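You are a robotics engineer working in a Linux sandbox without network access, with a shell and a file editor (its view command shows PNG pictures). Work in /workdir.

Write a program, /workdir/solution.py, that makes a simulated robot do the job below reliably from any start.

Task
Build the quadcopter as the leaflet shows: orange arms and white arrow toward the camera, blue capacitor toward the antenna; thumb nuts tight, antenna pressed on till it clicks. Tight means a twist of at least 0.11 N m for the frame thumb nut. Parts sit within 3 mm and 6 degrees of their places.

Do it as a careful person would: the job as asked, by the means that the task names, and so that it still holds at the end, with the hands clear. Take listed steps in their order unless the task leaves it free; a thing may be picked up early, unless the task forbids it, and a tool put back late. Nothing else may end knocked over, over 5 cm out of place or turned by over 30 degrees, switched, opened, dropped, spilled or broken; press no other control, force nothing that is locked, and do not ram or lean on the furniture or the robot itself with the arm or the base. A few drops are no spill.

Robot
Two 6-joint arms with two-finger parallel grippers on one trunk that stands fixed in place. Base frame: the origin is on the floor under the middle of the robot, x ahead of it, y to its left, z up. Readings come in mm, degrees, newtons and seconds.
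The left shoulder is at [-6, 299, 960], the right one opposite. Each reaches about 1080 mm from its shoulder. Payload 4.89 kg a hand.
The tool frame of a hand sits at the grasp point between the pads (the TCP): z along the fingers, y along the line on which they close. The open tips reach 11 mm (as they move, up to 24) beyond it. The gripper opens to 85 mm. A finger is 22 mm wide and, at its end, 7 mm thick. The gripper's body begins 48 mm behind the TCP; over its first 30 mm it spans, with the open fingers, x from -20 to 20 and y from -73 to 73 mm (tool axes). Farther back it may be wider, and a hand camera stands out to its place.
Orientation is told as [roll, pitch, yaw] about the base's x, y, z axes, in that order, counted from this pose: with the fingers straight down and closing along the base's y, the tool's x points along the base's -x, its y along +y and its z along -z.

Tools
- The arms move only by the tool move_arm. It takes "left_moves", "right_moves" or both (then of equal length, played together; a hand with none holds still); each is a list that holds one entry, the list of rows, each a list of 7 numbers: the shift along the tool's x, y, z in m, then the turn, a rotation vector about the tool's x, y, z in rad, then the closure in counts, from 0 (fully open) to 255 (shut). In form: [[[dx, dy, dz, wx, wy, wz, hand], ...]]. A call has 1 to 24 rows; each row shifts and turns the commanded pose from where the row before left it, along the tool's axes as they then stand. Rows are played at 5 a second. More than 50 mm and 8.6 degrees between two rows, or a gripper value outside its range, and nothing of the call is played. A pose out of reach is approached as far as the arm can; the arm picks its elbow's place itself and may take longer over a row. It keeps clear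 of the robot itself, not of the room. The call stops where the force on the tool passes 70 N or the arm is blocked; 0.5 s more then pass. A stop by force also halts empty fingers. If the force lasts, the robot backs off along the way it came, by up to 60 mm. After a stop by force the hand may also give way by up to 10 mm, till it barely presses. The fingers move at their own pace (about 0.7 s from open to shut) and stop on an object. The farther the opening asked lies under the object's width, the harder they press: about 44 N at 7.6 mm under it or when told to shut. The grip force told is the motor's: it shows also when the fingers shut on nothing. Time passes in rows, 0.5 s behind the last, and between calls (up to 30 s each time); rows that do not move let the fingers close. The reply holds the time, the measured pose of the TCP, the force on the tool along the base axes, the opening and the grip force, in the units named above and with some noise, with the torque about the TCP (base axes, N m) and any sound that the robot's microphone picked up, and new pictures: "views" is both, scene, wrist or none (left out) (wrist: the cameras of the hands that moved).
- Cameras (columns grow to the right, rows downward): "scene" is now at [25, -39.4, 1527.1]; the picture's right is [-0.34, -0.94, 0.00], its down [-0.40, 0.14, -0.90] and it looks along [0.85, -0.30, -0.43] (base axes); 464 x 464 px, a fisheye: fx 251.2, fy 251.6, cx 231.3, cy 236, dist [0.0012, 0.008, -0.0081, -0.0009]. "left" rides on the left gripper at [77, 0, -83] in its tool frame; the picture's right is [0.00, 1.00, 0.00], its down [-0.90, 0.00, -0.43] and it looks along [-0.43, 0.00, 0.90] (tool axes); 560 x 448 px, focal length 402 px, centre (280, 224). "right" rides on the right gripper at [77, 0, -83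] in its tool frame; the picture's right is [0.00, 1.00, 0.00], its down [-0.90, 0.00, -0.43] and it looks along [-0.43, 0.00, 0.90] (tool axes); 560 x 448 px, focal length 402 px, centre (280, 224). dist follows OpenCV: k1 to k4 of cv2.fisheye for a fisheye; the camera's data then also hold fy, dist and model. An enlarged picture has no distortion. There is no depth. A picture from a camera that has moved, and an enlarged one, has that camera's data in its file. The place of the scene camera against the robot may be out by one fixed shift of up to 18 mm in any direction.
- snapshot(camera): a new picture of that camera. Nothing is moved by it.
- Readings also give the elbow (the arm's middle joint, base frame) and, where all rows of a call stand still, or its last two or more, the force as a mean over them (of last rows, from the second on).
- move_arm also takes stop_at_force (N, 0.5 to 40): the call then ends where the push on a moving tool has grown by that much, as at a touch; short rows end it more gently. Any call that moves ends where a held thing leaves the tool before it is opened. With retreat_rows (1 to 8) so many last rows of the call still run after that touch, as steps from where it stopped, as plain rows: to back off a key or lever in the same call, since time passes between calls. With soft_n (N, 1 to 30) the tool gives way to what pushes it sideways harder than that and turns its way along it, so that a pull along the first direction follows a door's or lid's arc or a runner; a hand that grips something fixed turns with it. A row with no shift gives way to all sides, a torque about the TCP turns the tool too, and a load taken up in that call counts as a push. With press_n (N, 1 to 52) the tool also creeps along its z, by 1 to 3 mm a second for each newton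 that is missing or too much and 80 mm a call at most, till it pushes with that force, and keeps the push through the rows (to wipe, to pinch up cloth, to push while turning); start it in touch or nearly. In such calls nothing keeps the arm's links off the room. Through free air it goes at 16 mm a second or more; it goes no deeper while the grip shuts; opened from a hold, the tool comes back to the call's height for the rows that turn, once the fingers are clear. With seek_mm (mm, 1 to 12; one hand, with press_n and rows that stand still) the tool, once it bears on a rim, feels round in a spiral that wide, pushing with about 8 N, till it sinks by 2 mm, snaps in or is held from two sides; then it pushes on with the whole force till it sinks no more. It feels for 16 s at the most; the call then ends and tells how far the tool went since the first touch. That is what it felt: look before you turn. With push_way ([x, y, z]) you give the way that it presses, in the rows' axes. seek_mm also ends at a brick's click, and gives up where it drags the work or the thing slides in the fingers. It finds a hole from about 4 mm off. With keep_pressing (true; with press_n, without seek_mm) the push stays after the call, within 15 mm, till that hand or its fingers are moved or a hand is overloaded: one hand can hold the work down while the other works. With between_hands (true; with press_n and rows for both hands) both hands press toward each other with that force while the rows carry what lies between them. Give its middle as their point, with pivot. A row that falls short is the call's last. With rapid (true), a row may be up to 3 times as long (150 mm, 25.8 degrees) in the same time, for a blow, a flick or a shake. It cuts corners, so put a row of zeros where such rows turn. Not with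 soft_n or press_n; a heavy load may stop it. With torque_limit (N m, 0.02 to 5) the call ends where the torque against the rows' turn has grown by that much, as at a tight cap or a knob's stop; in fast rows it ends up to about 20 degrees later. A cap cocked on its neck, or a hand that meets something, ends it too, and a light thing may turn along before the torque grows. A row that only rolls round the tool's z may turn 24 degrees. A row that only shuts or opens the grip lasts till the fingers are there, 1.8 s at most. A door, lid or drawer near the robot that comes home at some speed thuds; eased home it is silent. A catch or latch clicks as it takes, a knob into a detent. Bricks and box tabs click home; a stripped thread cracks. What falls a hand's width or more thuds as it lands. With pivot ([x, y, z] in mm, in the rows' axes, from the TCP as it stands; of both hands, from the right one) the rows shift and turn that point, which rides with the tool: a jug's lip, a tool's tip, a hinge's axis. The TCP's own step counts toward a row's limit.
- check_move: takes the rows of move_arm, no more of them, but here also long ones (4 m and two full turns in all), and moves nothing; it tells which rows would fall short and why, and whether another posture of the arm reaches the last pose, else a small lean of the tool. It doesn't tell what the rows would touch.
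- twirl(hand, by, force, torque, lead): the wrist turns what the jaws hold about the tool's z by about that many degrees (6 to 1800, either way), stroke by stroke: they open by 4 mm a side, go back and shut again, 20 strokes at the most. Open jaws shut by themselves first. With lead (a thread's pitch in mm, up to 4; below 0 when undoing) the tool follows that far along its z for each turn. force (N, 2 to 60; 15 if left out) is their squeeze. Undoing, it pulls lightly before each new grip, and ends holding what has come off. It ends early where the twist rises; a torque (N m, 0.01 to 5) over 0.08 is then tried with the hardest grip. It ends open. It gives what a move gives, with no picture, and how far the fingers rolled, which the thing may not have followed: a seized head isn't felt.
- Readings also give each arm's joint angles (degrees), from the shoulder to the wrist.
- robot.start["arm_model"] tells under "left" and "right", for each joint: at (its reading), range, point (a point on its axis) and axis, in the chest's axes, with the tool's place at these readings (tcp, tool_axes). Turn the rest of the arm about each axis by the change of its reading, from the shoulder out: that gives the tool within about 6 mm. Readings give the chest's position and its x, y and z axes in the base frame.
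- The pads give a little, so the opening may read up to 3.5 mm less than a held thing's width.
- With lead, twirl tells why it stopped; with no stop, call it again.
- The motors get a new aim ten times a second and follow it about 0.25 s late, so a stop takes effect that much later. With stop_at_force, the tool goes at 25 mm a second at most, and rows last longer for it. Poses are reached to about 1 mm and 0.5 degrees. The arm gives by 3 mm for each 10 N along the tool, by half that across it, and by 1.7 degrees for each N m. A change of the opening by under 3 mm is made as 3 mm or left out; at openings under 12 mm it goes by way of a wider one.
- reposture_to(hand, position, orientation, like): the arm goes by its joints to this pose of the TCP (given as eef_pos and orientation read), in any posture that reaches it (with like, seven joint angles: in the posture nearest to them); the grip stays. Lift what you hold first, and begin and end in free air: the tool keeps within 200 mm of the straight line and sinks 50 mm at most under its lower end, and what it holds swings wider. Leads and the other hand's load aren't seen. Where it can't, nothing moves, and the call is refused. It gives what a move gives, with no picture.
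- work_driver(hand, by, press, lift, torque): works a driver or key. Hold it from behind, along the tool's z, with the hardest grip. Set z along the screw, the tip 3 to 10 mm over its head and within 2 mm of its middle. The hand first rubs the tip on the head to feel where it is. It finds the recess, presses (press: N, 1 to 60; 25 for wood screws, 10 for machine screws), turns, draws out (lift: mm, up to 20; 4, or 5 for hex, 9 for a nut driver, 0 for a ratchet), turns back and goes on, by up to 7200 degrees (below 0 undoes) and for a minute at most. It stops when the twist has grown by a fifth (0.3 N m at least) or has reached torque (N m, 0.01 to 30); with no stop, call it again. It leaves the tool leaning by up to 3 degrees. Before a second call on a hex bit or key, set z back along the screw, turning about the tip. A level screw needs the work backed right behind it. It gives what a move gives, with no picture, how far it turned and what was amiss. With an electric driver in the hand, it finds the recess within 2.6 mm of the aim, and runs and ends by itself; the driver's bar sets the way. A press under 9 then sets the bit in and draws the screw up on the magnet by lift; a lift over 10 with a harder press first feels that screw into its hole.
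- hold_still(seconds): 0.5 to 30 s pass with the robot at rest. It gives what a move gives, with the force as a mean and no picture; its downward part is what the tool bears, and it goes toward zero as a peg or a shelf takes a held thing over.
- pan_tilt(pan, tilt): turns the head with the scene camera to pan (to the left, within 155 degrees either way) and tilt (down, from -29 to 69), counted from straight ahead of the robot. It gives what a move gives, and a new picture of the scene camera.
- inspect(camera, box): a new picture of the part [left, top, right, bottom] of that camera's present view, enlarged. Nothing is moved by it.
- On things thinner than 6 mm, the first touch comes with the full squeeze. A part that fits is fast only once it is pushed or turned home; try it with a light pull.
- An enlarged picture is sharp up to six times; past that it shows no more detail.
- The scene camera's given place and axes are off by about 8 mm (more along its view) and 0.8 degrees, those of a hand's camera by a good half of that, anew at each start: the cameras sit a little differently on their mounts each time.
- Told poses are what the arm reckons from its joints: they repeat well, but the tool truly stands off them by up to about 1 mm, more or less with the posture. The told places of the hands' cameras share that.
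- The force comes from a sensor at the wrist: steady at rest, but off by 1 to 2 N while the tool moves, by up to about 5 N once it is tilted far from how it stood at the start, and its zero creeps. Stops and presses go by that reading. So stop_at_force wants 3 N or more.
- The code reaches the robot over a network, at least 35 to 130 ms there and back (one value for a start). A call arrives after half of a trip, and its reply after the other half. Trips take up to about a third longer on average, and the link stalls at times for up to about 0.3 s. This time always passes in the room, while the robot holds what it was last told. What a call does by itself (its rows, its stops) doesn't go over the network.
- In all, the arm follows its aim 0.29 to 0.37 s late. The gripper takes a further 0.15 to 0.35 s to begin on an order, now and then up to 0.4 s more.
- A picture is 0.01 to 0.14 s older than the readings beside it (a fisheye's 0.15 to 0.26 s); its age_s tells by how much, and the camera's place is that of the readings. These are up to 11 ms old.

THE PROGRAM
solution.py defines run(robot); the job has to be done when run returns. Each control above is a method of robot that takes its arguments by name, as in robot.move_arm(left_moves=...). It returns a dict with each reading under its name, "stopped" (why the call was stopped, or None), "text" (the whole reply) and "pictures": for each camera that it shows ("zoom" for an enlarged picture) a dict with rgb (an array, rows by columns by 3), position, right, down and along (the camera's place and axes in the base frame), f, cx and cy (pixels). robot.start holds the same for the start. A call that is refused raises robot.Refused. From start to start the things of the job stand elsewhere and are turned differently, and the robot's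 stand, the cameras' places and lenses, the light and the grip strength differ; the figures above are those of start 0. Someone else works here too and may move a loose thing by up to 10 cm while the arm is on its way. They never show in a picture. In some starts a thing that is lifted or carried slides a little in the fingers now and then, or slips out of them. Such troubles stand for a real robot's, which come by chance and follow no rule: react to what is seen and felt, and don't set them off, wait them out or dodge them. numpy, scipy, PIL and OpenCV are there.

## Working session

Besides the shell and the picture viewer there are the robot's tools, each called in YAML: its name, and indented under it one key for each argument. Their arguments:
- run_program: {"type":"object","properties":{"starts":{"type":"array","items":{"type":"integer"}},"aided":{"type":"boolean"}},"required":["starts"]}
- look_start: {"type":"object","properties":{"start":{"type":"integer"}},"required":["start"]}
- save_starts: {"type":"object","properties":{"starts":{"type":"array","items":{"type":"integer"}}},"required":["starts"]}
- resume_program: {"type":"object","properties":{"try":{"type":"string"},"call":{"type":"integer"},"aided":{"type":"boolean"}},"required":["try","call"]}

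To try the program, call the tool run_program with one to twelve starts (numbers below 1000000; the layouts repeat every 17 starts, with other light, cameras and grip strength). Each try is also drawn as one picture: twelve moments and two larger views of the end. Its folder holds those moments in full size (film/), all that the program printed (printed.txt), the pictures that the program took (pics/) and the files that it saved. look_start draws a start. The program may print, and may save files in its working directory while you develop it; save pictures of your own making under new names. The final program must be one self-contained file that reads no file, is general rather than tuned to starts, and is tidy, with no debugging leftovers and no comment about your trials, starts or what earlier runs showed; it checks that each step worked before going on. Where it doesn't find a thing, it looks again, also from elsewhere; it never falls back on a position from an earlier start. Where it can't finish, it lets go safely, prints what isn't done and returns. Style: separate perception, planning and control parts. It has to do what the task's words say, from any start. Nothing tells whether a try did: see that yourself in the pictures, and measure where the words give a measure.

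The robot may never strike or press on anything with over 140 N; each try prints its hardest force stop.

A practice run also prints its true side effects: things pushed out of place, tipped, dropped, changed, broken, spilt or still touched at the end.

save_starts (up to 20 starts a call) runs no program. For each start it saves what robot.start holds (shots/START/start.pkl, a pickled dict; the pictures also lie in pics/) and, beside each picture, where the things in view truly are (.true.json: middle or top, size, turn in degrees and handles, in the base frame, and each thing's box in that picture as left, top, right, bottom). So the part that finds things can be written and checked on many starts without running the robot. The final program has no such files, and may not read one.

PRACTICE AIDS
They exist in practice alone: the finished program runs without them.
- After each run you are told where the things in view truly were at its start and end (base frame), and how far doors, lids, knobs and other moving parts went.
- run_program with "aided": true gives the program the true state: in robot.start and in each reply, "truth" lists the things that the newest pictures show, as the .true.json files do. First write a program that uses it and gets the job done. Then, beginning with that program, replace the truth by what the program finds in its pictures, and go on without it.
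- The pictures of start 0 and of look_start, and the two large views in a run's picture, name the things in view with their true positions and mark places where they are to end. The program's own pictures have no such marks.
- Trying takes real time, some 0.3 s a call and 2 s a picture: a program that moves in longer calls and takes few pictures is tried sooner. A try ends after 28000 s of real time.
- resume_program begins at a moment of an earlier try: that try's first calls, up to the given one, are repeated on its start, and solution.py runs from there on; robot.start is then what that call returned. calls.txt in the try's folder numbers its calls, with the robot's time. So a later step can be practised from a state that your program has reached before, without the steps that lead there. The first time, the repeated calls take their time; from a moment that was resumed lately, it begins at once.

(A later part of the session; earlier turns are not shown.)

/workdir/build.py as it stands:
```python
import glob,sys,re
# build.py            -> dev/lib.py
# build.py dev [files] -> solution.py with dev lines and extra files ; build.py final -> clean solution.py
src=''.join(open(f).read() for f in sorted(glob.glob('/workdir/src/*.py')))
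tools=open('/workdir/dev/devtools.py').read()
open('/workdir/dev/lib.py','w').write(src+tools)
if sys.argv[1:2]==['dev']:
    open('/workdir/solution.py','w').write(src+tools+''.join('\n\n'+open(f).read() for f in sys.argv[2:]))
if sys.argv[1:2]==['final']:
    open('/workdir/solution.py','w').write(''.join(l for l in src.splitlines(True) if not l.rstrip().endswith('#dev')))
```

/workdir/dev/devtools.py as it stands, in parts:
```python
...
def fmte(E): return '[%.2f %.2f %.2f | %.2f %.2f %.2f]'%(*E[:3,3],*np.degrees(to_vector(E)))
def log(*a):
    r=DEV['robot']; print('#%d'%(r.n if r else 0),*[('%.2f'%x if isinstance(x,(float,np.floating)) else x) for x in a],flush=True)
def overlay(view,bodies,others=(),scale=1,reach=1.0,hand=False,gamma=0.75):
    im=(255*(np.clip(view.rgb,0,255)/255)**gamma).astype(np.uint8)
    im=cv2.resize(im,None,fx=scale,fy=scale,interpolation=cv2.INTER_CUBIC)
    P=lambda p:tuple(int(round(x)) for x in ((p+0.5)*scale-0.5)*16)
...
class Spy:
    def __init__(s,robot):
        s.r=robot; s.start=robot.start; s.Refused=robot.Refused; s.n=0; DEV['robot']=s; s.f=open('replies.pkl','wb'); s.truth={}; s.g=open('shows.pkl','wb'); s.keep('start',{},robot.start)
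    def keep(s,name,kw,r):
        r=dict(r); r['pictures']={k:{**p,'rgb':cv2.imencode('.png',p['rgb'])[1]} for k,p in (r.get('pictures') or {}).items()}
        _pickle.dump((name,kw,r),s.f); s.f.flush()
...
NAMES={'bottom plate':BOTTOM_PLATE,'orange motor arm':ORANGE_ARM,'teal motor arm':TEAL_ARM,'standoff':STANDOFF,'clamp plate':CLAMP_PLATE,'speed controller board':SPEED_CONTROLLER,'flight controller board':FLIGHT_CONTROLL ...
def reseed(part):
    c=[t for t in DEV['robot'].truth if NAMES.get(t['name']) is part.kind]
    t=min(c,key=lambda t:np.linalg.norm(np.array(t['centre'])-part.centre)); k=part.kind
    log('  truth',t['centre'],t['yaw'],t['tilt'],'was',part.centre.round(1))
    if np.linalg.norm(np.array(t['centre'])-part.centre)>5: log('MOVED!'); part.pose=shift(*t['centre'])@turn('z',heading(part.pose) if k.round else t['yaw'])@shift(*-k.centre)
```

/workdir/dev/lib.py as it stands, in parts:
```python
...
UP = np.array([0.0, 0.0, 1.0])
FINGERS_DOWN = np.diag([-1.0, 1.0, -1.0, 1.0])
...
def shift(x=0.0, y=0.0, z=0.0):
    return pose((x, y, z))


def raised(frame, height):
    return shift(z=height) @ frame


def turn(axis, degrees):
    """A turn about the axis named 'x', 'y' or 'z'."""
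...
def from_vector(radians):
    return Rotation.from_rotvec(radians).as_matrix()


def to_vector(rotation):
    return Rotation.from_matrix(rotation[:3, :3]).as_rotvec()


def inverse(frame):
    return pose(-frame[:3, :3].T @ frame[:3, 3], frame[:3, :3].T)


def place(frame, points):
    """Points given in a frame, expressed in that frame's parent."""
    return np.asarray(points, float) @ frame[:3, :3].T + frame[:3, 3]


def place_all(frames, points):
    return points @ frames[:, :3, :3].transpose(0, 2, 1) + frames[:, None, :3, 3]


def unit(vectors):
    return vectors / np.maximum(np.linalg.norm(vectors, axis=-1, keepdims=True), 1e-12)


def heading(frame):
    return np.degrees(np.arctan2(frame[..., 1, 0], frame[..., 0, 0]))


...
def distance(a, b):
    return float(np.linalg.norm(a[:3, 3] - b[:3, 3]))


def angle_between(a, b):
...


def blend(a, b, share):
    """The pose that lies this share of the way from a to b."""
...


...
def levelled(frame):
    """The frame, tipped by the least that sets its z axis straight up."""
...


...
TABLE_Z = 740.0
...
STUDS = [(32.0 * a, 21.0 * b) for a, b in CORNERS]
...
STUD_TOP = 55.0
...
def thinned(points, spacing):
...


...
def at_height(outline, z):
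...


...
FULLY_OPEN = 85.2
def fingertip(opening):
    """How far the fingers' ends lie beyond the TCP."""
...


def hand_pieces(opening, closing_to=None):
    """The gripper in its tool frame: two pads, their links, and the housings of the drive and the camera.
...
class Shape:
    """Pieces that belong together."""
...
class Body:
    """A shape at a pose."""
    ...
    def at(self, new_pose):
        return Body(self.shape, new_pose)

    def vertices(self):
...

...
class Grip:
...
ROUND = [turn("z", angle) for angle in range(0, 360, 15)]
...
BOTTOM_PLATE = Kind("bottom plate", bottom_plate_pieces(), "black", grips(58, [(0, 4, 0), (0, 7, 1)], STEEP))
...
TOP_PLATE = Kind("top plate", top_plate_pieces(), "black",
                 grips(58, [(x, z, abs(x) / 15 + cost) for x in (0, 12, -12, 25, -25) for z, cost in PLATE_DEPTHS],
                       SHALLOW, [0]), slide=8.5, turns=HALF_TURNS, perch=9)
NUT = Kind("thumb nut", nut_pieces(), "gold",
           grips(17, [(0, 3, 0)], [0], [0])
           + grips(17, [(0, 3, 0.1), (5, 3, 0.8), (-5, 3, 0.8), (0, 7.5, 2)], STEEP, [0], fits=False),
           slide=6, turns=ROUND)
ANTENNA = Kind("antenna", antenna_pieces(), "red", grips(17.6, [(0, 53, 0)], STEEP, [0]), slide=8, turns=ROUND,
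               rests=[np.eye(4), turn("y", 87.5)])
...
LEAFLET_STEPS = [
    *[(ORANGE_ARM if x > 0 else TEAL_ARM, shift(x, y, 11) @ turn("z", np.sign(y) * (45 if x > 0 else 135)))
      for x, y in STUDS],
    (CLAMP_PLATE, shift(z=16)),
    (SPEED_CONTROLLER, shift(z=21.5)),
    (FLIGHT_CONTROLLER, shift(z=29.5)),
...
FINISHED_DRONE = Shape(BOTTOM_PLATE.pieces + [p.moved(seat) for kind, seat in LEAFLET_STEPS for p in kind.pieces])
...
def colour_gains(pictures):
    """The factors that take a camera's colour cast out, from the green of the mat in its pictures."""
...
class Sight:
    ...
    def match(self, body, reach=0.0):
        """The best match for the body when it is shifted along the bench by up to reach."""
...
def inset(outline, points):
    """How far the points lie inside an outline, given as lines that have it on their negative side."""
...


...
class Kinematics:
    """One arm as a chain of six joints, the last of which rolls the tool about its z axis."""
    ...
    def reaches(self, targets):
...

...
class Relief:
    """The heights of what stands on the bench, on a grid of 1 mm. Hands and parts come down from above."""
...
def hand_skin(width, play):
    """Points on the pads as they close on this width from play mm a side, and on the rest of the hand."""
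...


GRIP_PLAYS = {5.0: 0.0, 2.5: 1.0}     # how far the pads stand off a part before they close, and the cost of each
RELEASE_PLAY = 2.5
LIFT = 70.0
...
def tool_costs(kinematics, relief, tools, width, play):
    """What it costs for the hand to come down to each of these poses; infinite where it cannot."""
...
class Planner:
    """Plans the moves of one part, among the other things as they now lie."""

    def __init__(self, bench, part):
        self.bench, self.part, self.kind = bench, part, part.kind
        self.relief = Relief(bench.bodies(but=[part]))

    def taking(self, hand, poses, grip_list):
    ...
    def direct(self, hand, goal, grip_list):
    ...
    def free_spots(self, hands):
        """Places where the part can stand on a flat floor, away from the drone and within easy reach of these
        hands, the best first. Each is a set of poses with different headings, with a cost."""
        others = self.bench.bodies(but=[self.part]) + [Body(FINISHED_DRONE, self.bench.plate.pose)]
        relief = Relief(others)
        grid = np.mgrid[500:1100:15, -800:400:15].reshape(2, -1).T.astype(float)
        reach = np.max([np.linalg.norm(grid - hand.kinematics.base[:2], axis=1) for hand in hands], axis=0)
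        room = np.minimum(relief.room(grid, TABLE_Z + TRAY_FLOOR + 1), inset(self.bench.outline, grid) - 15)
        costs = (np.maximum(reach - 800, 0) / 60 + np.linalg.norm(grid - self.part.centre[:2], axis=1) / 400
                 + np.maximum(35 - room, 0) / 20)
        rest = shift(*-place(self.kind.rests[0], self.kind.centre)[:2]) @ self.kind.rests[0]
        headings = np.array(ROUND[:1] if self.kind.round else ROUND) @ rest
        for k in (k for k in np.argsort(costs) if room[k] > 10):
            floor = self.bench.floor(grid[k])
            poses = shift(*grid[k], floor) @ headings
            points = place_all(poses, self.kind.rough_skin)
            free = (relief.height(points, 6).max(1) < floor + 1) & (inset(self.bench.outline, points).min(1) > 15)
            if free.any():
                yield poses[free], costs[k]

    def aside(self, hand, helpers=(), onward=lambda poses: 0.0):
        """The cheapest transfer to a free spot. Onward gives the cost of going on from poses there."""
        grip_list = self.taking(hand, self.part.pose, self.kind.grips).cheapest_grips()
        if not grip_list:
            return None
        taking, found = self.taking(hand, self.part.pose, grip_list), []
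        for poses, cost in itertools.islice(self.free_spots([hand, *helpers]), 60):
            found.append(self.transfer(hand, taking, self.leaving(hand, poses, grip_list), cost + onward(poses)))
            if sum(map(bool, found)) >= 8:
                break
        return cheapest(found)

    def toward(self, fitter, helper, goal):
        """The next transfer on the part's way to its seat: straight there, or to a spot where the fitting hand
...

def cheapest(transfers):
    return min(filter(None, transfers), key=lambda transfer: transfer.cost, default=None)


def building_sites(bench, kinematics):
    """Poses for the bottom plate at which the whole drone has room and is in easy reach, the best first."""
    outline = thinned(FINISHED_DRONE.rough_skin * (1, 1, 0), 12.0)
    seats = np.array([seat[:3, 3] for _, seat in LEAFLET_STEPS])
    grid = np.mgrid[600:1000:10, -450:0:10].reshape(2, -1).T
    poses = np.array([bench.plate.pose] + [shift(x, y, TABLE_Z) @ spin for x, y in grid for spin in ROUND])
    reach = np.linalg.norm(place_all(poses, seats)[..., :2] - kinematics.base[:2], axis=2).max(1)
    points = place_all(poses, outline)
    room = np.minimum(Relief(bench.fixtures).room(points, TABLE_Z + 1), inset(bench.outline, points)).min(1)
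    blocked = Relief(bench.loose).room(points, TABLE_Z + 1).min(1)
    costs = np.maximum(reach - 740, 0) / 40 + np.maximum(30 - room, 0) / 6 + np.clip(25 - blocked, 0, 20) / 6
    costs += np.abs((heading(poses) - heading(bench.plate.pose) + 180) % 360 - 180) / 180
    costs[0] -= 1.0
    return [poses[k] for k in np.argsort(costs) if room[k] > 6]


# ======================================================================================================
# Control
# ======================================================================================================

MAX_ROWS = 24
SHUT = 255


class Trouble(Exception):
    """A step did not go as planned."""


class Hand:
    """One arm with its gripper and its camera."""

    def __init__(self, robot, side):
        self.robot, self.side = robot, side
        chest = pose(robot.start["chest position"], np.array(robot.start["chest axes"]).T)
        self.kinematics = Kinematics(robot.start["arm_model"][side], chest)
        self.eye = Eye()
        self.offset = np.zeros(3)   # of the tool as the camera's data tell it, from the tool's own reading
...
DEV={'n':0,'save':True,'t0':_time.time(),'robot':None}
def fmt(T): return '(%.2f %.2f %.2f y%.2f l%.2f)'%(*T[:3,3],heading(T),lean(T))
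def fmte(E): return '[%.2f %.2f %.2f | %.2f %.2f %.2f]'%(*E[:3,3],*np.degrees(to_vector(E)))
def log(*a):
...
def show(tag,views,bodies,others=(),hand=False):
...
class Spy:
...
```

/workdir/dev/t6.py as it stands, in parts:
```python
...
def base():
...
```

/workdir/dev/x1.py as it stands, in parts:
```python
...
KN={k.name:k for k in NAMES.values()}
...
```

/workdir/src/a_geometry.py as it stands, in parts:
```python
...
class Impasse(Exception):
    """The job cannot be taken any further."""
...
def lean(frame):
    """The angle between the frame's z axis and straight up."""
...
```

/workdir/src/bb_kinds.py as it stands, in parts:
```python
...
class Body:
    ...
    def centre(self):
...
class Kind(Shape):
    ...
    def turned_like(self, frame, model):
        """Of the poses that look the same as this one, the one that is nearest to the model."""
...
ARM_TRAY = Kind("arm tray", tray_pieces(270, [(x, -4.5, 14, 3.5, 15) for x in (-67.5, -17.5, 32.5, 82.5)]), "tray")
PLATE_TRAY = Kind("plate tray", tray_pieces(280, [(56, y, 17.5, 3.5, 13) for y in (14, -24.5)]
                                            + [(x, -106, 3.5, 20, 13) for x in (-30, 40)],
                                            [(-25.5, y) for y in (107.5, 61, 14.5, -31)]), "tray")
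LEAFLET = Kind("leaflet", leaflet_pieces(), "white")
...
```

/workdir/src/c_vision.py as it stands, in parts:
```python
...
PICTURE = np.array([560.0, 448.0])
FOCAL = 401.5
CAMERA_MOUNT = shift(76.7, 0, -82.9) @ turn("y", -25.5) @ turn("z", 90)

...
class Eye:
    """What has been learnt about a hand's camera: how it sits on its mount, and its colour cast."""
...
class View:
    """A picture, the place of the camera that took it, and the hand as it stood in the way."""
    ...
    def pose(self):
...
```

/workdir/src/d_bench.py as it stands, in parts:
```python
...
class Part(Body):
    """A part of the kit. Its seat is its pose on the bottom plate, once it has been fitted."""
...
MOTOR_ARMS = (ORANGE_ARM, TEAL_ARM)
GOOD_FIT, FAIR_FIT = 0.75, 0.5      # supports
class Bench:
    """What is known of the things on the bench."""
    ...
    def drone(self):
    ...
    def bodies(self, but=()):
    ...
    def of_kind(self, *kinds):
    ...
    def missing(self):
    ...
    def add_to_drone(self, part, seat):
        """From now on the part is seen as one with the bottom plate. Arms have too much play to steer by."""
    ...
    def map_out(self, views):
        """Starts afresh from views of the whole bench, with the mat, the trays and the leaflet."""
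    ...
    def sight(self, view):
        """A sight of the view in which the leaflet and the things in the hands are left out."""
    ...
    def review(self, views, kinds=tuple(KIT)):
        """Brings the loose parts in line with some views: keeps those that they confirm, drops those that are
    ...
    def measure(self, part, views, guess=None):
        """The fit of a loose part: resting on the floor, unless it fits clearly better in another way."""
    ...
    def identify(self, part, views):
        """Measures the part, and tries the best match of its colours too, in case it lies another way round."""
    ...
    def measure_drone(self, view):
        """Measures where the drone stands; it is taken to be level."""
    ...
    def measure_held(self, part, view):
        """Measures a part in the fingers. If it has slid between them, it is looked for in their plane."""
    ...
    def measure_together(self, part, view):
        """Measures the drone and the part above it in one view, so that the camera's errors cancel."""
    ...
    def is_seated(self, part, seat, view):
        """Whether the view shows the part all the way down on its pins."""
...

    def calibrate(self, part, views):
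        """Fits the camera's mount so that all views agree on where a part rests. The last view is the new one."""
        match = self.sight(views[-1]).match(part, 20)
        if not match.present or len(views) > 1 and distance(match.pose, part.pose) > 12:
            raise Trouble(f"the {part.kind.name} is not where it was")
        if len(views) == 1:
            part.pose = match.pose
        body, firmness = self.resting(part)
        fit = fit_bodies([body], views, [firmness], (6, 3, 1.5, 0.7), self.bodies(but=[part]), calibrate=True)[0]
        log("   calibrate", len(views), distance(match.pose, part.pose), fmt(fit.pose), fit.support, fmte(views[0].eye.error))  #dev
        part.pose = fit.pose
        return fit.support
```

```bash
cd /workdir && python3 - <<'E'
def sub(f,a,b):
    s=open(f).read(); assert s.count(a)==1,(f,a); open(f,'w').write(s.replace(a,b))
f='/workdir/src/f_planning.py'
sub(f,'''    def __init__(self, bench, part):
        self.bench, self.part, self.kind = bench, part, part.kind
        self.relief = Relief(bench.bodies(but=[part]))
''','''    def __init__(self, bench, part, ignoring=()):
        self.bench, self.part, self.kind = bench, part, part.kind
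        self.relief = Relief(bench.bodies(but=[part, *ignoring]))
''')
sub(f,"[Body(FINISHED_DRONE, self.bench.plate.pose)]","[Body(FINISHED_DRONE, self.bench.site)]")
sub(f,'''    def aside(self, hand, helpers=(), onward=lambda poses: 0.0):''','''    def resting_place(self, hand, grip):
        """A free spot for the part, which the hand already holds with this grip."""
        for poses, _ in itertools.islice(self.free_spots([hand]), 200):
            leaving = self.leaving(hand, poses, [grip])
            if np.isfinite(leaving.costs).any():
                return leaving.poses[leaving.costs.argmin(), 0]
        return None

    def aside(self, hand, helpers=(), onward=lambda poses: 0.0):''')
s=open(f).read()
s=s[:s.index('def cheapest(transfers)')]+'''def cheapest(transfers):
    return min(filter(None, transfers), key=lambda transfer: transfer.cost + 2 * transfer.part.setbacks, default=None)


def clearing(bench, hands, parts):
    """The cheapest transfer that takes one of these parts out of the way."""
    return cheapest(Planner(bench, part).aside(hand) for part in parts for hand in hands)


def on_site(bench):
    """The loose parts that lie where the finished drone needs the room."""
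    relief = Relief([Body(FINISHED_DRONE, bench.site)])
    return [part for part in bench.loose if part.kind is not BOTTOM_PLATE
            and relief.height(place(part.pose, part.kind.rough_skin), 6).max() > TABLE_Z + 1]


def next_transfer(bench, fitter, helper, kind, seat):
    """The next transfer on the way to fitting a part of this kind; what is in the way is moved first."""
    goal, strays = bench.site @ seat, on_site(bench)
    parts = [part for part in strays if part.kind is kind] or bench.of_kind(kind)
    transfer = clearing(bench, (fitter, helper), [part for part in strays if part not in parts])
    transfer = transfer or cheapest(Planner(bench, part).toward(fitter, helper, goal) for part in parts)
    for part, other in () if transfer else itertools.product(parts, bench.loose):
        near = min(np.linalg.norm(other.centre - spot) for spot in (part.centre, goal[:3, 3])) < other.kind.radius + 90
        if near and other is not part and Planner(bench, part, [other]).toward(fitter, helper, goal):
            transfer = clearing(bench, (fitter, helper), [other])
            if transfer:
                break
    return transfer


def building_sites(bench, plate, kinematics):
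    """Poses for the bottom plate at which the whole drone has room and is in easy reach, the best first."""
    outline = thinned(FINISHED_DRONE.rough_skin * (1, 1, 0), 12.0)
    seats = np.array([seat[:3, 3] for _, seat in LEAFLET_STEPS])
    grid = np.mgrid[600:1000:10, -450:0:10].reshape(2, -1).T
    poses = np.array([plate.pose] + [shift(x, y, TABLE_Z) @ spin for x, y in grid for spin in ROUND])
    reach = np.linalg.norm(place_all(poses, seats)[..., :2] - kinematics.base[:2], axis=2).max(1)
    points = place_all(poses, outline)
    room = np.minimum(Relief(bench.fixtures).room(points, TABLE_Z + 1), inset(bench.outline, points)).min(1)
    blocked = Relief([part for part in bench.loose if part is not plate]).room(points, TABLE_Z + 1).min(1)
    costs = np.maximum(reach - 740, 0) / 40 + np.maximum(30 - room, 0) / 6 + np.clip(25 - blocked, 0, 20) / 6
    costs += np.abs((heading(poses) - heading(plate.pose) + 180) % 360 - 180) / 180
    costs[0] -= 1.0
    return [poses[k] for k in np.argsort(costs) if room[k] > 6]


def rises(relief, tools, points, lowest=TABLE_Z):
    """How far each tool pose has to be raised for these points of the tool to be well clear of everything."""
    world = place_all(np.asarray(tools), points)
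    return np.maximum((np.maximum(relief.height(world, 20) + 14, lowest) - world[..., 2]).max(1), 0)


def crossing(kinematics, relief, start, goal, points, lowest):
    """Waypoints that take these points of the tool straight up, across and straight down, with a rest at each
    corner so that it is not cut."""
    route, poses = [start, *kinematics.route(start, goal)], [start]
    for a, b in zip(route, route[1:]):
        count = int(max(distance(a, b) / 36, angle_between(a, b) / 7.9)) + 1
        poses += [blend(a, b, (k + 1) / count) for k in range(count)]
    levels = np.array([frame[2, 3] for frame in poses])
    lifts = rises(relief, poses, points, lowest)
    heights = np.maximum(ndimage.maximum_filter1d((levels + lifts) * (lifts > 0), 3), levels)
    heights = np.minimum(np.maximum.accumulate(heights), np.maximum.accumulate(heights[::-1])[::-1])
    poses = [raised(frame, lift) for frame, lift in zip(poses, heights - levels)]
    return poses[:1] * 2 * bool(lifts[:2].any()) + poses[1:] + [poses[-1], goal] * bool(lifts[-2:].any())


def vantage(kinematics, relief, tool, points, aside=0.0):
    """A clear pose at or over this one; if the arm can, so far to one side that it sees from another angle."""
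    options = [tool @ shift(y=y) for y in (aside, -aside, 0)]
    lifts = rises(relief, options, points)
    options = [raised(option, lift) for option, lift in zip(options, lifts)]
    return options[int(np.argmin(lifts + (0, 0, 40) + 1000 * ~kinematics.reaches(options)))]


def viewpoint(kinematics, relief, target, span, yaw, tilt):
    """A tool pose from which the camera looks at the target over this span, tilted from straight down.
    The hand leans toward its shoulder as far as it must to get there; None if it cannot."""
    outward = unit((target - kinematics.base) * (1, 1, 0))
    camera = turn("z", yaw) @ turn("y", CAMERA_TILT - tilt) @ FINGERS_DOWN @ pose(rotation=CAMERA_MOUNT[:3, :3])
    tools = [pose(target, from_vector(np.radians(angle) * np.cross(outward, UP))) @ camera @ shift(z=-span)
             @ inverse(CAMERA_MOUNT) for angle in (0, 8, 16, 24, 32)]
    usable = kinematics.reaches(tools) & (rises(relief, tools, swept_hand()) == 0)
    return tools[int(usable.argmax())] if usable.any() else None
'''
s=s.replace('''GRIP_PLAYS =''','''def swept_hand():
    """Points on the hand with its fingers at any opening."""
    return np.vstack(hand_skin(0, FULLY_OPEN))


GRIP_PLAYS =''')
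open(f,'w').write(s)
sub('/workdir/src/c_vision.py','''CAMERA_MOUNT = shift(76.7, 0, -82.9) @ turn("y", -25.5) @ turn("z", 90)''','''CAMERA_TILT = 25.5
CAMERA_MOUNT = shift(76.7, 0, -82.9) @ turn("y", -CAMERA_TILT) @ turn("z", 90)''')
E
cat > src/g_control.py <<'E'


# ======================================================================================================
# Control
# ======================================================================================================

MAX_ROWS = 24
SHUT = 255
STILL = np.eye(4)


@dataclass
class Load:
    """A part in a hand."""
    part: Part
    grip: Grip
    in_hand: np.ndarray     # the part's pose in the tool frame

    def tool_for(self, part_pose):
        return part_pose @ inverse(self.in_hand)


class Hand:
    """One arm with its gripper and its camera."""

    def __init__(self, robot, side):
        self.robot, self.side = robot, side
        chest = pose(robot.start["chest position"], np.array(robot.start["chest axes"]).T)
        self.kinematics = Kinematics(robot.start["arm_model"][side], chest)
        self.eye = Eye()
        self.offset = np.zeros(3)   # of the tool as the camera's data tell it, from the tool's own reading
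        self.load = None
        self.closure = 0
        self.read(robot.start)
        self.aim = self.pose

    def read(self, reply):
        rotation = Rotation.from_euler("xyz", reply[f"{self.side}_orientation"], degrees=True).as_matrix()
        self.pose = pose(self.offset + reply[f"{self.side}_eef_pos"], rotation) @ FINGERS_DOWN
        self.opening = reply[f"{self.side}_gripper_width"]
        self.force = np.array(reply[f"{self.side}_force"])
        self.twist = reply[f"{self.side}_wrist_torque"][2]
        self.roll = reply[f"{self.side}_joint angles"][-1]
        self.heard = reply.get("heard") or ""
        return reply

    # ---- Moving ----

    def row(self, step):
        return [*map(float, step[:3, 3] / 1000), *map(float, to_vector(step)), self.closure]

    def rows_rolling_to(self, roll):
        count = int(abs(roll - self.roll) / 23.5) + 1
        return [self.row(turn("z", (roll - self.roll) / count))] * count

    def play(self, rows, **options):
        """Plays the rows; tells why they were cut short, or None."""
        for first in range(0, len(rows), MAX_ROWS):
            moves = {f"{self.side}_moves": [rows[first:first + MAX_ROWS]]}
            reply = self.read(self.robot.move_arm(**moves, **options))
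            if reply["stopped"]:
                self.aim = self.pose
                return reply["stopped"]
        return None

    def follow(self, waypoints, stride=45.0, pause=0, **options):
        """Moves through the poses in rows no longer than stride; tells why it stopped, or None."""
        rows, previous = [], self.aim
        for waypoint in waypoints:
            count = int(max(distance(previous, waypoint) / stride, angle_between(previous, waypoint) / 8)) + 1
            poses = [blend(previous, waypoint, k / count) for k in range(count + 1)]
            rows += [self.row(inverse(a) @ b) for a, b in zip(poses, poses[1:])]
            previous = waypoint
        self.aim = previous
        return self.play(rows + [self.row(STILL)] * pause, **options)

    def on_target(self):
        return distance(self.aim, self.pose) < 4 and angle_between(self.aim, self.pose) < 2

    def move(self, waypoints, stride=45.0):
        """Moves through free air and comes to rest. The next move makes up for most of what this one missed."""
        stopped = self.follow(waypoints, stride, pause=2)
        if not stopped and not self.on_target():
            self.wait()
        if not stopped and not self.on_target():
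            self.aim = self.pose
            stopped = self.follow(waypoints[-1:], stride, pause=2)
        if stopped or not self.on_target():
            self.aim = self.pose
            raise Trouble(f"the {self.side} arm did not get there ({stopped or 'out of reach'})")
        self.aim = blend(self.aim, self.pose, 0.6)

    def line_up(self, goal, point, tolerance=0.45):
        """Comes down to the goal again and again, till this point of the tool stands right above its place.
        The joints stick too much for small sideways steps."""
        for attempt in range(6):
            self.move([raised(goal, 2), goal])
            miss = (place(self.pose, point) - place(goal, point))[:2]
            if np.linalg.norm(miss) < tolerance:
                break
        log("   lined up", attempt, miss.round(2))  #dev

    def feel(self, goal, stride, force):
        """Moves toward the goal till something is touched; tells whether something was."""
        stopped = self.follow([goal], stride, stop_at_force=force)
        self.check_load()
        return stopped is not None

    def wait(self, seconds=0.5):
        self.read(self.robot.hold_still(seconds=seconds))

    # ---- Gripping ----

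    def aim_fingers(self, opening):
        self.closure = int(np.clip(round(SHUT * (1 - opening / FULLY_OPEN)), 0, SHUT))

    def set_opening(self, opening):
        self.aim_fingers(opening)
        self.play([self.row(STILL)])

    def grips(self, width):
        """Whether the fingers have stopped on something about this wide."""
        return self.closure == SHUT and abs(self.opening - width) < 3.5

    def check_load(self):
        if self.load and not self.grips(self.load.grip.width):
            raise Trouble(f"the {self.load.part.kind.name} has left the fingers")

    def note_load(self):
        """Takes over a new measurement of the held part."""
        self.load.in_hand = inverse(self.pose) @ self.load.part.pose

    def skin(self):
        """Points on the hand and on what it holds, in the tool frame."""
        if not self.load:
            return swept_hand()
        return np.vstack([*hand_skin(self.load.grip.width, 0), place(self.load.in_hand, self.load.part.kind.rough_skin)])

    # ---- Taking pictures ----

    def view_from(self, picture):
        """Makes a view of the picture, and brings the tool's pose in line with the camera's told place."""
        view = View(picture, self.eye, None)
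        gap = view.told[:3, 3] - (self.pose @ CAMERA_MOUNT)[:3, 3]
        self.offset, self.pose, self.aim = self.offset + gap, shift(*gap) @ self.pose, shift(*gap) @ self.aim
        view.hand = Body(Shape(hand_pieces(self.opening)[:4]), self.pose)
        if self.load:
            self.load.part.pose = self.pose @ self.load.in_hand
        view.call, view.opening = self.robot.n, self.opening  #dev
        return view

    def wide_view(self):
        return self.view_from(self.robot.snapshot(camera=self.side)["pictures"][self.side])

    def close_view(self, points=(), border=20):
        """An enlarged picture of the part of the camera's view that holds these points and the load."""
        held = place(self.pose @ self.load.in_hand, self.load.part.kind.vertices) if self.load else []
        local = place(inverse(self.pose @ CAMERA_MOUNT @ self.eye.error), [*points, *held])
        pixels = np.clip(PICTURE / 2 + FOCAL * local[:, :2] / np.maximum(local[:, 2:], 1), 0, PICTURE)
        low, high = pixels.min(0) - border, pixels.max(0) + border
        size = PICTURE * np.clip(((high - low) / PICTURE).max(), 0.2, 1.0)
        corner = np.clip((low + high - size) / 2, 0, PICTURE - size)
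        window = [int(round(value)) for value in (*corner, *(corner + size))]
        return self.view_from(self.robot.inspect(camera=self.side, box=window)["pictures"]["zoom"])


PARKED = {"left": shift(500, 420, 1020) @ FINGERS_DOWN, "right": shift(500, -520, 1020) @ FINGERS_DOWN}


class Arms:
    """Both hands, which take turns over the bench."""

    def __init__(self, robot, bench):
        self.bench = bench
        self.hands = self.left, self.right = Hand(robot, "left"), Hand(robot, "right")

    def relief(self):
        return Relief(self.bench.bodies())

    def cross(self, hand, goal, relief):
        lowest = TABLE_Z + (40 if hand.load else 88)
        hand.move(crossing(hand.kinematics, relief, hand.aim, goal, hand.skin(), lowest))
        hand.check_load()

    def park(self, hand, relief):
        if distance(hand.pose, PARKED[hand.side]) > 10:
            self.cross(hand, PARKED[hand.side], relief)

    def travel(self, hand, goal, aside=0.0):
        """Brings the hand to a clear pose at or over the goal, with the other hand out of the way."""
        relief = self.relief()
        self.park(self.left if hand is self.right else self.right, relief)
        self.cross(hand, vantage(hand.kinematics, relief, goal, hand.skin(), aside), relief)
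E
cat > src/h_looking.py <<'E'


SWEEP = {"left": [(730, 210), (940, 210), (940, 10), (730, 10)],
         "right": [(730, -220), (940, -220), (940, -440), (730, -440), (730, -660), (940, -660)]}
SWEEP_YAWS = (0, 50, -50)
CALIBRATION_VIEWS = [(230, 0, 25), (220, 25, 20), (200, 60, 25), (200, 105, 20), (350, 20, 5), (300, -25, 40),
                     (185, -60, 25), (200, -105, 20)]     # span, yaw, tilt


class Scout:
    """Takes the hands' cameras to where they see what is needed."""

    def __init__(self, arms):
        self.arms, self.bench = arms, arms.bench
        self.yaws = itertools.cycle(SWEEP_YAWS)

    def aim_camera(self, hand, target, span, yaw, tilt):
        """Tells whether the hand could get to such a view of the target."""
        tool = viewpoint(hand.kinematics, self.arms.relief(), np.asarray(target, float), span, yaw, tilt)
        if tool is not None:
            self.arms.travel(hand, tool)
        return tool is not None

    def sweep(self):
        """Views of the whole bench, each time from another direction."""
        yaw, views = next(self.yaws), []
        for hand in self.arms.hands:
            hand.set_opening(FULLY_OPEN)
            for spot in SWEEP[hand.side]:
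                if any(self.aim_camera(hand, (*spot, TABLE_Z), 410, angle, 10) for angle in (yaw, 0)):
                    views.append(hand.wide_view())
        return views

    def survey(self):
        """Maps the bench and calibrates both cameras."""
        views = self.sweep()
        for hand in self.arms.hands:
            hand.eye.gains = colour_gains([view.raw for view in views if view.eye is hand.eye])
        self.bench.map_out(views)
        self.bench.review(views, (*MOTOR_ARMS, BOTTOM_PLATE))
        plates, motor_arms = self.bench.of_kind(BOTTOM_PLATE), self.bench.of_kind(*MOTOR_ARMS)
        if not plates or not motor_arms:
            raise Trouble("the bottom plate and the motor arms are not all in sight")
        middle = np.mean([part.centre for part in motor_arms], axis=0) - (40, 0, 0)
        self.calibrate(self.arms.right, plates[0])
        self.calibrate(self.arms.left, min(motor_arms, key=lambda part: np.linalg.norm(part.centre - middle)))
        self.bench.map_out(views)
        self.bench.review(views)
        return True

    def calibrate(self, hand, part):
        """Learns how the camera sits on its mount, by looking at a part from all round."""
        hand.eye.error, views, support = np.eye(4), [], 0.0
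        for span, yaw, tilt in CALIBRATION_VIEWS:
            if self.aim_camera(hand, part.centre, span, yaw, tilt):
                views.append(hand.close_view(part.vertices(), 30))
                support = self.bench.calibrate(part, views)
        show("cal", views, [part])  #dev
        if len(views) < 5 or support < 0.65:
            raise Trouble(f"the {hand.side} camera could not be calibrated")

    def look_around(self, hand, spot):
        """Looks at a place from high up, and at the whole bench if a part is still missing."""
        hand.set_opening(FULLY_OPEN)
        if self.aim_camera(hand, (*spot[:2], TABLE_Z), 300, 0, 10):
            self.bench.review([hand.wide_view()])
        if self.bench.missing():
            self.bench.review(self.sweep())

    def find(self, kind):
        """Makes sure that a loose part of this kind is known."""
        for _ in SWEEP_YAWS:
            if not self.bench.of_kind(kind):
                self.bench.review(self.sweep())
        if not self.bench.of_kind(kind):
            raise Impasse(f"no {kind.name} is to be seen")

    def examine(self, hand, part, grip):
        """Measures a part and its neighbours from over the grip; tells whether the part was there."""
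        bench, expected = self.bench, part.pose
        self.arms.travel(hand, raised(part.pose @ grip.tool, LIFT), aside=50)
        hand.set_opening(FULLY_OPEN)
        wide = hand.wide_view()
        bench.review([wide])
        if part not in bench.loose:
            if bench.missing()[part.kind]:
                self.look_around(hand, part.centre)
            return False
        views = [hand.close_view(part.vertices(), 40)]
        self.arms.travel(hand, raised(part.pose @ grip.tool, 55))
        views.append(hand.close_view(part.vertices(), 30))
        for other in bench.loose:
            if other is not part and np.linalg.norm(other.centre - part.centre) < other.kind.radius + 50:
                fit = bench.measure(other, [wide, views[-1]])
                other.pose = fit.pose if fit.support > GOOD_FIT and fit.length > 40 else other.pose
        fit = bench.identify(part, views)
        log("examined", part.kind.name, fmt(fit.pose), fit.support, fit.length)  #dev
        show("take", views, [part.at(fit.pose)], bench.bodies(but=[part]))  #dev
        if fit.support < FAIR_FIT:
            bench.loose.remove(part)
            raise Trouble(f"the {part.kind.name} does not look as it should")
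        part.pose = part.kind.turned_like(fit.pose, expected)
        return True

    def inspect_drone(self):
        """The fitted parts that two views from opposite sides do not show in their places."""
        hand, views = self.arms.right, []
        hand.set_opening(FULLY_OPEN)
        for yaw in (70, -70):
            if self.aim_camera(hand, self.bench.drone().centre, 300, yaw, 30):
                views.append(hand.wide_view())
                self.bench.measure_drone(views[-1])
        return self.bench.out_of_place(views)
E
cat > src/i_handling.py <<'E'


NUDGES = (0, 0, 1, -1, 2, -2)   # along the tool's x, the way in which a single view is least sure
THREAD_PITCH = 0.7
NUT_START = 5.2                 # a nut that stops no higher than this over its seat has met the thread
TIGHT, TIGHT_ENOUGH = 0.19, 0.14    # N m
GIVE = 0.3                      # mm for each newton that the arm pushes with


class Handler:
    """Picks parts up, sets them down and fits them."""

    def __init__(self, arms, scout):
        self.arms, self.scout, self.bench = arms, scout, arms.bench

    def take(self, transfer):
        """Picks the part up, if it lies as the plan needs it; tells whether it did."""
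        hand, grip, part = transfer.hand, transfer.grip, transfer.part
        part.pose = transfer.start
        if not self.scout.examine(hand, part, grip):
            return False
        tool, relief = part.pose @ grip.tool, Relief(self.bench.bodies(but=[part]))
        if np.isinf(tool_costs(hand.kinematics, relief, tool[None], grip.width, transfer.play)[0]):
            return False
        if np.linalg.norm((tool - hand.aim)[:2, 3]) > 2 or angle_between(tool, hand.aim) > 3:
            self.arms.travel(hand, raised(tool, 55))
        hand.set_opening(grip.width + 2 * transfer.play)
        touched = hand.feel(tool, 5, 4)
        log(" down", touched, fmte(inverse(tool) @ hand.pose), hand.force)  #dev
        if distance(hand.pose, tool) > 2.5:
            raise Trouble(f"the fingers met something beside the {part.kind.name}")
        hand.set_opening(0)
        log(" shut", hand.opening, fmte(inverse(tool) @ hand.pose), hand.force)  #dev
        if not hand.grips(grip.width):
            hand.set_opening(max(hand.opening, grip.width) + 2 * RELEASE_PLAY)
            raise Trouble(f"the fingers did not close on the {part.kind.name}")
        hand.load = Load(part, grip, inverse(hand.pose) @ part.pose)
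        hand.load.in_hand[1, 3] = inverse(grip.tool)[1, 3]
        self.bench.loose.remove(part)
        self.bench.held.append(part)
        hand.move([raised(hand.aim, 30)], 15)
        self.measure_load(hand, hand.close_view())
        return True

    def measure_load(self, hand, view):
        hand.check_load()
        self.bench.measure_held(hand.load.part, view)
        hand.note_load()

    def let_go(self, hand):
        """Opens the fingers and lifts them off."""
        load, hand.load = hand.load, None
        load.part.pose = hand.pose @ load.in_hand
        self.bench.held.remove(load.part)
        self.bench.loose.append(load.part)
        hand.set_opening(load.grip.width + 2 * RELEASE_PLAY)
        hand.move([raised(hand.aim, 45)], 12)

    def lower_and_let_go(self, hand, tool):
        touched = hand.feel(raised(tool, 3), 4, 3) or hand.feel(raised(tool, -5), 1, 3)
        log(" set", touched, fmte(inverse(tool) @ hand.pose), hand.force)  #dev
        self.let_go(hand)

    def set_down(self, hand, goal):
        """Sets the held part down at the goal, once a look has shown that the place is still free."""
        part = hand.load.part
        self.arms.travel(hand, raised(hand.load.tool_for(goal), 40))
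        view = hand.wide_view()
        self.measure_load(hand, view)
        self.bench.review([view])
        points = place(goal, part.kind.rough_skin)
        if Relief(self.bench.loose).height(points, 3).max() > TABLE_Z + 1:
            raise Trouble(f"something lies where the {part.kind.name} was to go")
        hand.move([raised(hand.load.tool_for(goal), hand.aim[2, 3] - hand.load.tool_for(goal)[2, 3])])
        self.lower_and_let_go(hand, hand.load.tool_for(goal))

    def empty(self, hand):
        """Sets down what the hand still holds, and forgets a part that it has lost."""
        load = hand.load
        if load:
            hand.wait()
        if load and hand.opening < 2:
            hand.load = None
            self.bench.held.remove(load.part)
        elif load:
            load.grip = Grip(load.grip.tool, hand.opening, 0, False)
            goal = Planner(self.bench, load.part).resting_place(hand, load.grip)
            if goal is None:
                raise Impasse(f"there is no room to set the {load.part.kind.name} down")
            self.arms.travel(hand, raised(goal @ load.grip.tool, 25))
            self.lower_and_let_go(hand, goal @ load.grip.tool)

    def insert(self, hand, seat):
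        """Slides the held part down over its pins; tells how high over its seat it has come to rest."""
        bench, load = self.bench, hand.load
        kind = load.part.kind

        def tool_at(level):
            return raised(load.tool_for(levelled(bench.site) @ seat), level)

        above = max(kind.slide + 4, STUD_TOP + 8 - seat[2, 3]) + 25
        self.arms.travel(hand, tool_at(above), aside=65)
        view = hand.close_view(place(bench.site, BOTTOM_PLATE.vertices))
        bench.measure_drone(view)
        self.measure_load(hand, view)
        self.arms.travel(hand, tool_at(above))
        if hand.feel(tool_at(kind.slide + 6), 5, 5):
            raise Trouble(f"the {kind.name} met something on the way to its pins")
        height = kind.slide
        for attempt, nudge in enumerate(NUDGES):
            hand.move([tool_at(height + 3)])
            view = hand.close_view(place(bench.site @ seat, kind.vertices), 50)
            if attempt:
                bench.measure_drone(view)
                self.measure_load(hand, view)
            bench.measure_together(load.part, view)
            hand.note_load()
            sideways = nudge * unit(hand.pose[:3, 0] * (1, 1, 0))
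            hand.line_up(shift(*sideways) @ tool_at(height + 1.5), load.in_hand[:3, 3])
            for level, stride in ((height - 3, 1), (2.5, 3), (-5, 1)):
                touched = level < height and hand.feel(shift(*sideways) @ tool_at(level), stride, 5 + attempt)
                if touched:
                    break
            height = hand.pose[2, 3] - tool_at(0)[2, 3]
            log(" insert", kind.name, attempt, touched, "at", height, fmte(inverse(bench.site @ seat) @ hand.pose @ load.in_hand), hand.force)  #dev
            if height < (NUT_START if kind is NUT else 2.2):
                return height
        if height < kind.slide - 3:
            return height
        raise Trouble(f"the {kind.name} does not go onto its pins")

    def regrip(self, hand, level, roll):
        """Lets go of a nut, rolls back, and grips it again with the TCP at this height."""
        rows = [hand.row(shift(z=-1.5))]
        hand.aim_fingers(25)
        hand.play(rows + [hand.row(STILL)] + hand.rows_rolling_to(roll) + [hand.row(STILL)])
        idle_twist = hand.twist
        rows = [hand.row(shift(z=hand.pose[2, 3] - level)), hand.row(STILL)]
        hand.aim_fingers(0)
        hand.play(rows + [hand.row(STILL)])
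        hand.aim = hand.pose
        hand.check_load()
        return idle_twist

    def screw_down(self, hand, seat, height):
        """Runs the held nut down its stud stroke by stroke, then tightens it in small steps. The hand presses
        down while it turns, so that the drone does not turn along."""
        level = TABLE_Z + seat[2, 3] + 4 + fingertip(hand.opening)
        turned, stops = 0.0, 0
        for _ in range(14):
            start = hand.roll
            stopped = hand.play([hand.row(shift(z=2.2))] + hand.rows_rolling_to(165), torque_limit=0.09)
            turned, stops = turned + hand.roll - start, stops + 1 if stopped else 0
            log("  stroke", round(turned), (stopped or "")[:70], hand.pose[2, 3] - level, hand.force, hand.twist, hand.opening)  #dev
            if stops and turned > 1800 or stops > 1:
                break
            self.regrip(hand, level + max(height - turned / 360 * THREAD_PITCH, 0), -165)
        for _ in range(3):
            idle_twist, twists = self.regrip(hand, level, min(hand.roll, 0)), [0.0]
            hand.play([hand.row(shift(z=3.5)), hand.row(STILL)])
            while np.mean(twists[-2:]) < TIGHT and len(twists) < 20:
                hand.play([hand.row(turn("z", 3))] * 2)
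                twists.append(hand.twist - idle_twist)
            log("  tighten", np.round(twists, 2), idle_twist, hand.pose[2, 3] - level, hand.force, hand.opening)  #dev
            hand.play([hand.row(shift(z=-2))])
            hand.aim = hand.pose
            if np.mean(sorted(twists)[-3:]) >= TIGHT_ENOUGH:
                return
        self.let_go(hand)
        raise Impasse("a thumb nut does not come tight")

    def press_home(self, hand):
        """Presses the held antenna straight down, a little harder each time; tells whether it has clicked."""
        idle, clicked = hand.force[2], False
        while not clicked and hand.force[2] - idle < 32 and distance(hand.aim, hand.pose) < 14:
            hand.follow([raised(hand.aim, -1.5)], 0.8, pause=1)
            clicked = bool(hand.heard)
            log("  press", hand.heard, hand.pose[2, 3], hand.force)  #dev
        hand.follow([raised(hand.aim, max(hand.force[2] - idle, 0) * GIVE)], 2)
        return clicked

    def fit(self, hand, seat):
        """Fits the held part, lets go of it and checks that it is in its place."""
        part = hand.load.part
        height, fast = self.insert(hand, seat), True
        if part.kind is NUT:
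            self.screw_down(hand, seat, height)
        elif part.kind is ANTENNA:
            fast = self.press_home(hand)
        self.let_go(hand)
        view = hand.close_view(np.vstack([place(self.bench.site @ seat, part.kind.vertices),
                                          place(self.bench.site, at_height(STUDS, 0))]), 50)
        if not self.bench.is_seated(part, seat, view) and part.kind not in (NUT, ANTENNA) or not fast:
            log("NOT SEATED")  #dev
            raise Trouble(f"the {part.kind.name} has not gone home")
        self.bench.add_to_drone(part, seat)
E
cat > src/j_job.py <<'E'


# ======================================================================================================
# The job
# ======================================================================================================

ATTEMPTS = 14


class Job:
    """Takes the leaflet's steps in their order, and tries again where one goes wrong."""

    def __init__(self, robot):
        self.refused = robot.Refused
        self.bench = Bench()
        self.arms = Arms(robot, self.bench)
        self.scout = Scout(self.arms)
        self.handler = Handler(self.arms, self.scout)
        self.transfer = None
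        DEV['job'] = self  #dev

    def build(self):
        self.persist(self.scout.survey)
        self.persist(self.place_bottom_plate)
        for kind, seat in LEAFLET_STEPS:
            log("=== step", len(self.bench.fitted), kind.name)  #dev
            self.persist(self.advance, kind, seat)
        self.persist(self.inspect)

    def persist(self, step, *arguments):
        """Repeats a step till it tells that it is done, and puts things straight after each trouble."""
        troubled = False
        for _ in range(ATTEMPTS):
            try:
                if troubled:
                    self.recover()
                    troubled = False
                if step(*arguments):
                    return
            except (Trouble, self.refused) as trouble:
                print(f"Trying again: {trouble}.")
                log("TROUBLE", trouble)  #dev
                troubled = True
        raise Impasse("too many tries")

    def recover(self):
        """Empties the hand that was at work, and looks at how things lie where it stands."""
        if self.transfer:
            hand = self.transfer.hand
            spot = hand.pose[:3, 3]
            self.transfer.part.setbacks += 1
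            self.handler.empty(hand)
            self.arms.travel(hand, hand.pose)
            self.scout.look_around(hand, spot)

    def carry_out(self, transfer):
        """Tells whether the transfer has fitted its part."""
        self.transfer, site = transfer, self.bench.site
        log("plan", transfer.part.kind.name, transfer.hand.side, transfer.final, transfer.cost, fmt(transfer.start), fmt(transfer.goal), "grip", fmte(inverse(FINGERS_DOWN) @ transfer.grip.tool), transfer.play)  #dev
        if not self.handler.take(transfer):
            return False
        if transfer.final:
            self.handler.fit(transfer.hand, inverse(site) @ transfer.goal)
        else:
            self.handler.set_down(transfer.hand, transfer.goal)
        return transfer.final

    def place_bottom_plate(self):
        """Brings the bottom plate to where the drone has room, unless it lies there already."""
        bench, hand = self.bench, self.arms.right
        self.scout.find(BOTTOM_PLATE)
        plate = bench.of_kind(BOTTOM_PLATE)[-1]
        for bench.site in building_sites(bench, plate, hand.kinematics)[:20]:
            if np.allclose(bench.site, plate.pose):
                bench.add_to_drone(plate, np.eye(4))
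                return True
            transfer = (clearing(bench, self.arms.hands, on_site(bench))
                        or Planner(bench, plate).direct(hand, bench.site, BOTTOM_PLATE.grips))
            if transfer:
                return self.carry_out(transfer)
        raise Impasse("the bottom plate cannot be brought to a free place")

    def advance(self, kind, seat):
        """Makes one transfer toward a step of the leaflet; tells whether the step is done."""
        self.scout.find(kind)
        transfer = next_transfer(self.bench, self.arms.right, self.arms.left, kind, seat)
        if transfer is None:
            self.bench.loose = [part for part in self.bench.loose if part.kind is not kind]
            raise Trouble(f"there is no way to grip the {kind.name}")
        return self.carry_out(transfer)

    def inspect(self):
        for part in self.scout.inspect_drone():
            print(f"Not seen in its place: {part.kind.name}.")
        return True

    def withdraw(self):
        """Sets down what is still held and takes both hands away."""
        for hand, _ in itertools.product(self.arms.hands, range(3)):
            try:
                self.handler.empty(hand)
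                self.arms.park(hand, self.arms.relief())
            except (Trouble, Impasse, self.refused) as trouble:
                print(f"While withdrawing: {trouble}.")


def run(robot):
    robot = Spy(robot)  #dev
    job = Job(robot)
    try:
        job.build()
        print("The quadcopter is built.")
    except Impasse as impasse:
        steps = [BOTTOM_PLATE] + [kind for kind, _ in LEAFLET_STEPS]
        print(f"Stopped: {impasse}. Not fitted:", ", ".join(kind.name for kind in steps[len(job.bench.fitted):]))
    job.withdraw()
E
rm src/h_job.py
python3 - <<'E'
def sub(f,a,b):
    s=open(f).read(); assert s.count(a)==1,(f,a); open(f,'w').write(s.replace(a,b))
sub('/workdir/src/d_bench.py','''    def calibrate(self, part, views):''','''    def out_of_place(self, views):
        """The parts on the outside of the drone that none of the views shows in their places."""
        sights = [self.sight(view) for view in views]
        parts = [part for part in self.fitted if part.kind in (*MOTOR_ARMS, TOP_PLATE, NUT, ANTENNA)]
        log(" final", [(p.kind.name, [round(float(s.match(p.at(self.site @ p.seat), 2).key), 2) for s in sights]) for p in parts])  #dev
        return [part for part in parts
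                if not any(sight.match(part.at(self.site @ part.seat), 2).key > 0.4 for sight in sights)]

    def calibrate(self, part, views):''')
E
python3 build.py && python3 -m pyflakes dev/lib.py 2>&1 | head
```

```text
python3.13: No module named pyflakes
```

```bash
cd /workdir && python3 - <<'E'
s=open('dev/devtools.py').read()
s=s[:s.index('def reseed')]
s=s.replace("r=dict(r); r['pictures']={k:{**p,'rgb':cv2.imencode('.png',p['rgb'])[1]}","r=dict(r); r['pictures']={k:{**p,'rgb':cv2.imencode('.png',p['rgb'])[1]}")
s+='''KN={k.name:k for k in [*NAMES.values(),ARM_TRAY,PLATE_TRAY,LEAFLET]}
def state(job):
    b=job.bench
    return dict(loose=[(q.kind.name,q.pose) for q in b.loose],fitted=[(q.kind.name,q.seat) for q in b.fitted],site=b.site,outline=b.outline,fixtures=[(q.shape.name,q.pose) for q in b.fixtures],
        call=DEV['robot'].n,hands=[(h.closure,h.eye.error,h.eye.gains) for h in job.arms.hands])
def dump(job,tag): _pickle.dump(state(job),open('state_%s.pkl'%tag,'wb'))
def restore(job,d):
    b=job.bench; b.site=d['site']; b.outline=d['outline']; b.loose=[Part(KN[n],T) for n,T in d['loose']]; b.fixtures=[Body(KN[n],T) for n,T in d['fixtures']]
    for n,S in d['fitted']:
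        p=Part(KN[n],S); b.loose.append(p); b.add_to_drone(p,S)
    for h,(c,e,g) in zip(job.arms.hands,d['hands']): h.closure,h.eye.error,h.eye.gains=c,e,g
def truth_of(part):
    c=[t for t in DEV['robot'].truth if NAMES.get(t['name']) is part.kind]
    if not c: return 'no truth'
    t=min(c,key=lambda t:np.linalg.norm(np.array(t['centre'])-part.centre)); p=360/len(part.kind.turns)
    return 'err %s yaw %.0f lean %.0f/%.0f'%((part.centre-t['centre']).round(1),0 if part.kind.round else (heading(part.pose)-t['yaw']+p/2)%p-p/2,lean(part.pose),t['tilt'])
'''
s=s.replace("def log(*a):\n    r=DEV['robot']; print('#%d'%(r.n if r else 0),*[('%.2f'%x if isinstance(x,(float,np.floating)) else x) for x in a],flush=True)",
"""def log(*a):
    r=DEV['robot']; t=' '.join(['#%d'%(r.n if r else 0),*[('%.2f'%x if isinstance(x,(float,np.floating)) else str(x)) for x in a]])
    if DEV.get('file'): DEV['file'].write(t+'\\n'); DEV['file'].flush()
    elif not DEV.get('quiet'): print(t,flush=True)""")
s=s.replace("s.keep('start',{},robot.start)","s.keep('start',{},robot.start); DEV['file']=open('log.txt','w')")
open('dev/devtools.py','w').write(s)
E
sed -i 's|            log("=== step", len(self.bench.fitted), kind.name)  #dev|            log("=== step", len(self.bench.fitted), kind.name); dump(self, len(self.bench.fitted))  #dev|' src/j_job.py
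cat > dev/x6.py <<'E'
def run(robot):
    robot=Spy(robot); job=Job(robot); b=job.bench; t0=_time.process_time()
    job.persist(job.scout.survey); dump(job,'survey'); log('missing',[(k.name,n) for k,n in b.missing().items()],'cpu',_time.process_time()-t0)
    print('missing',[(k.name,n) for k,n in b.missing().items()],len(b.loose))
    for part in sorted(b.loose,key=lambda p:-p.centre[1]):
        if part not in b.loose: continue
        hand=job.arms.left if part.centre[1]>-100 and part.kind is not BOTTOM_PLATE else job.arms.right
        st=Planner(b,part).taking(hand,part.pose,part.kind.grips); tot=st.costs[0]+[g.cost for g in st.grips]; k=tot.argmin()
        if not np.isfinite(tot[k]): log('NO GRIP',part.kind.name,fmt(part.pose)); continue
        before=part.pose=st.poses[0,k]
        try: ok=job.scout.examine(hand,part,st.grips[k])
        except Trouble as e: ok=str(e)
        log('RESULT',part.kind.name,ok,tot[k],fmte(inverse(before)@part.pose),truth_of(part))
    dump(job,'end')
E
python3 build.py dev dev/x6.py && python3 -c "
import sys; sys.path.insert(0,'.'); import solution"
```

```text
(no output)
```

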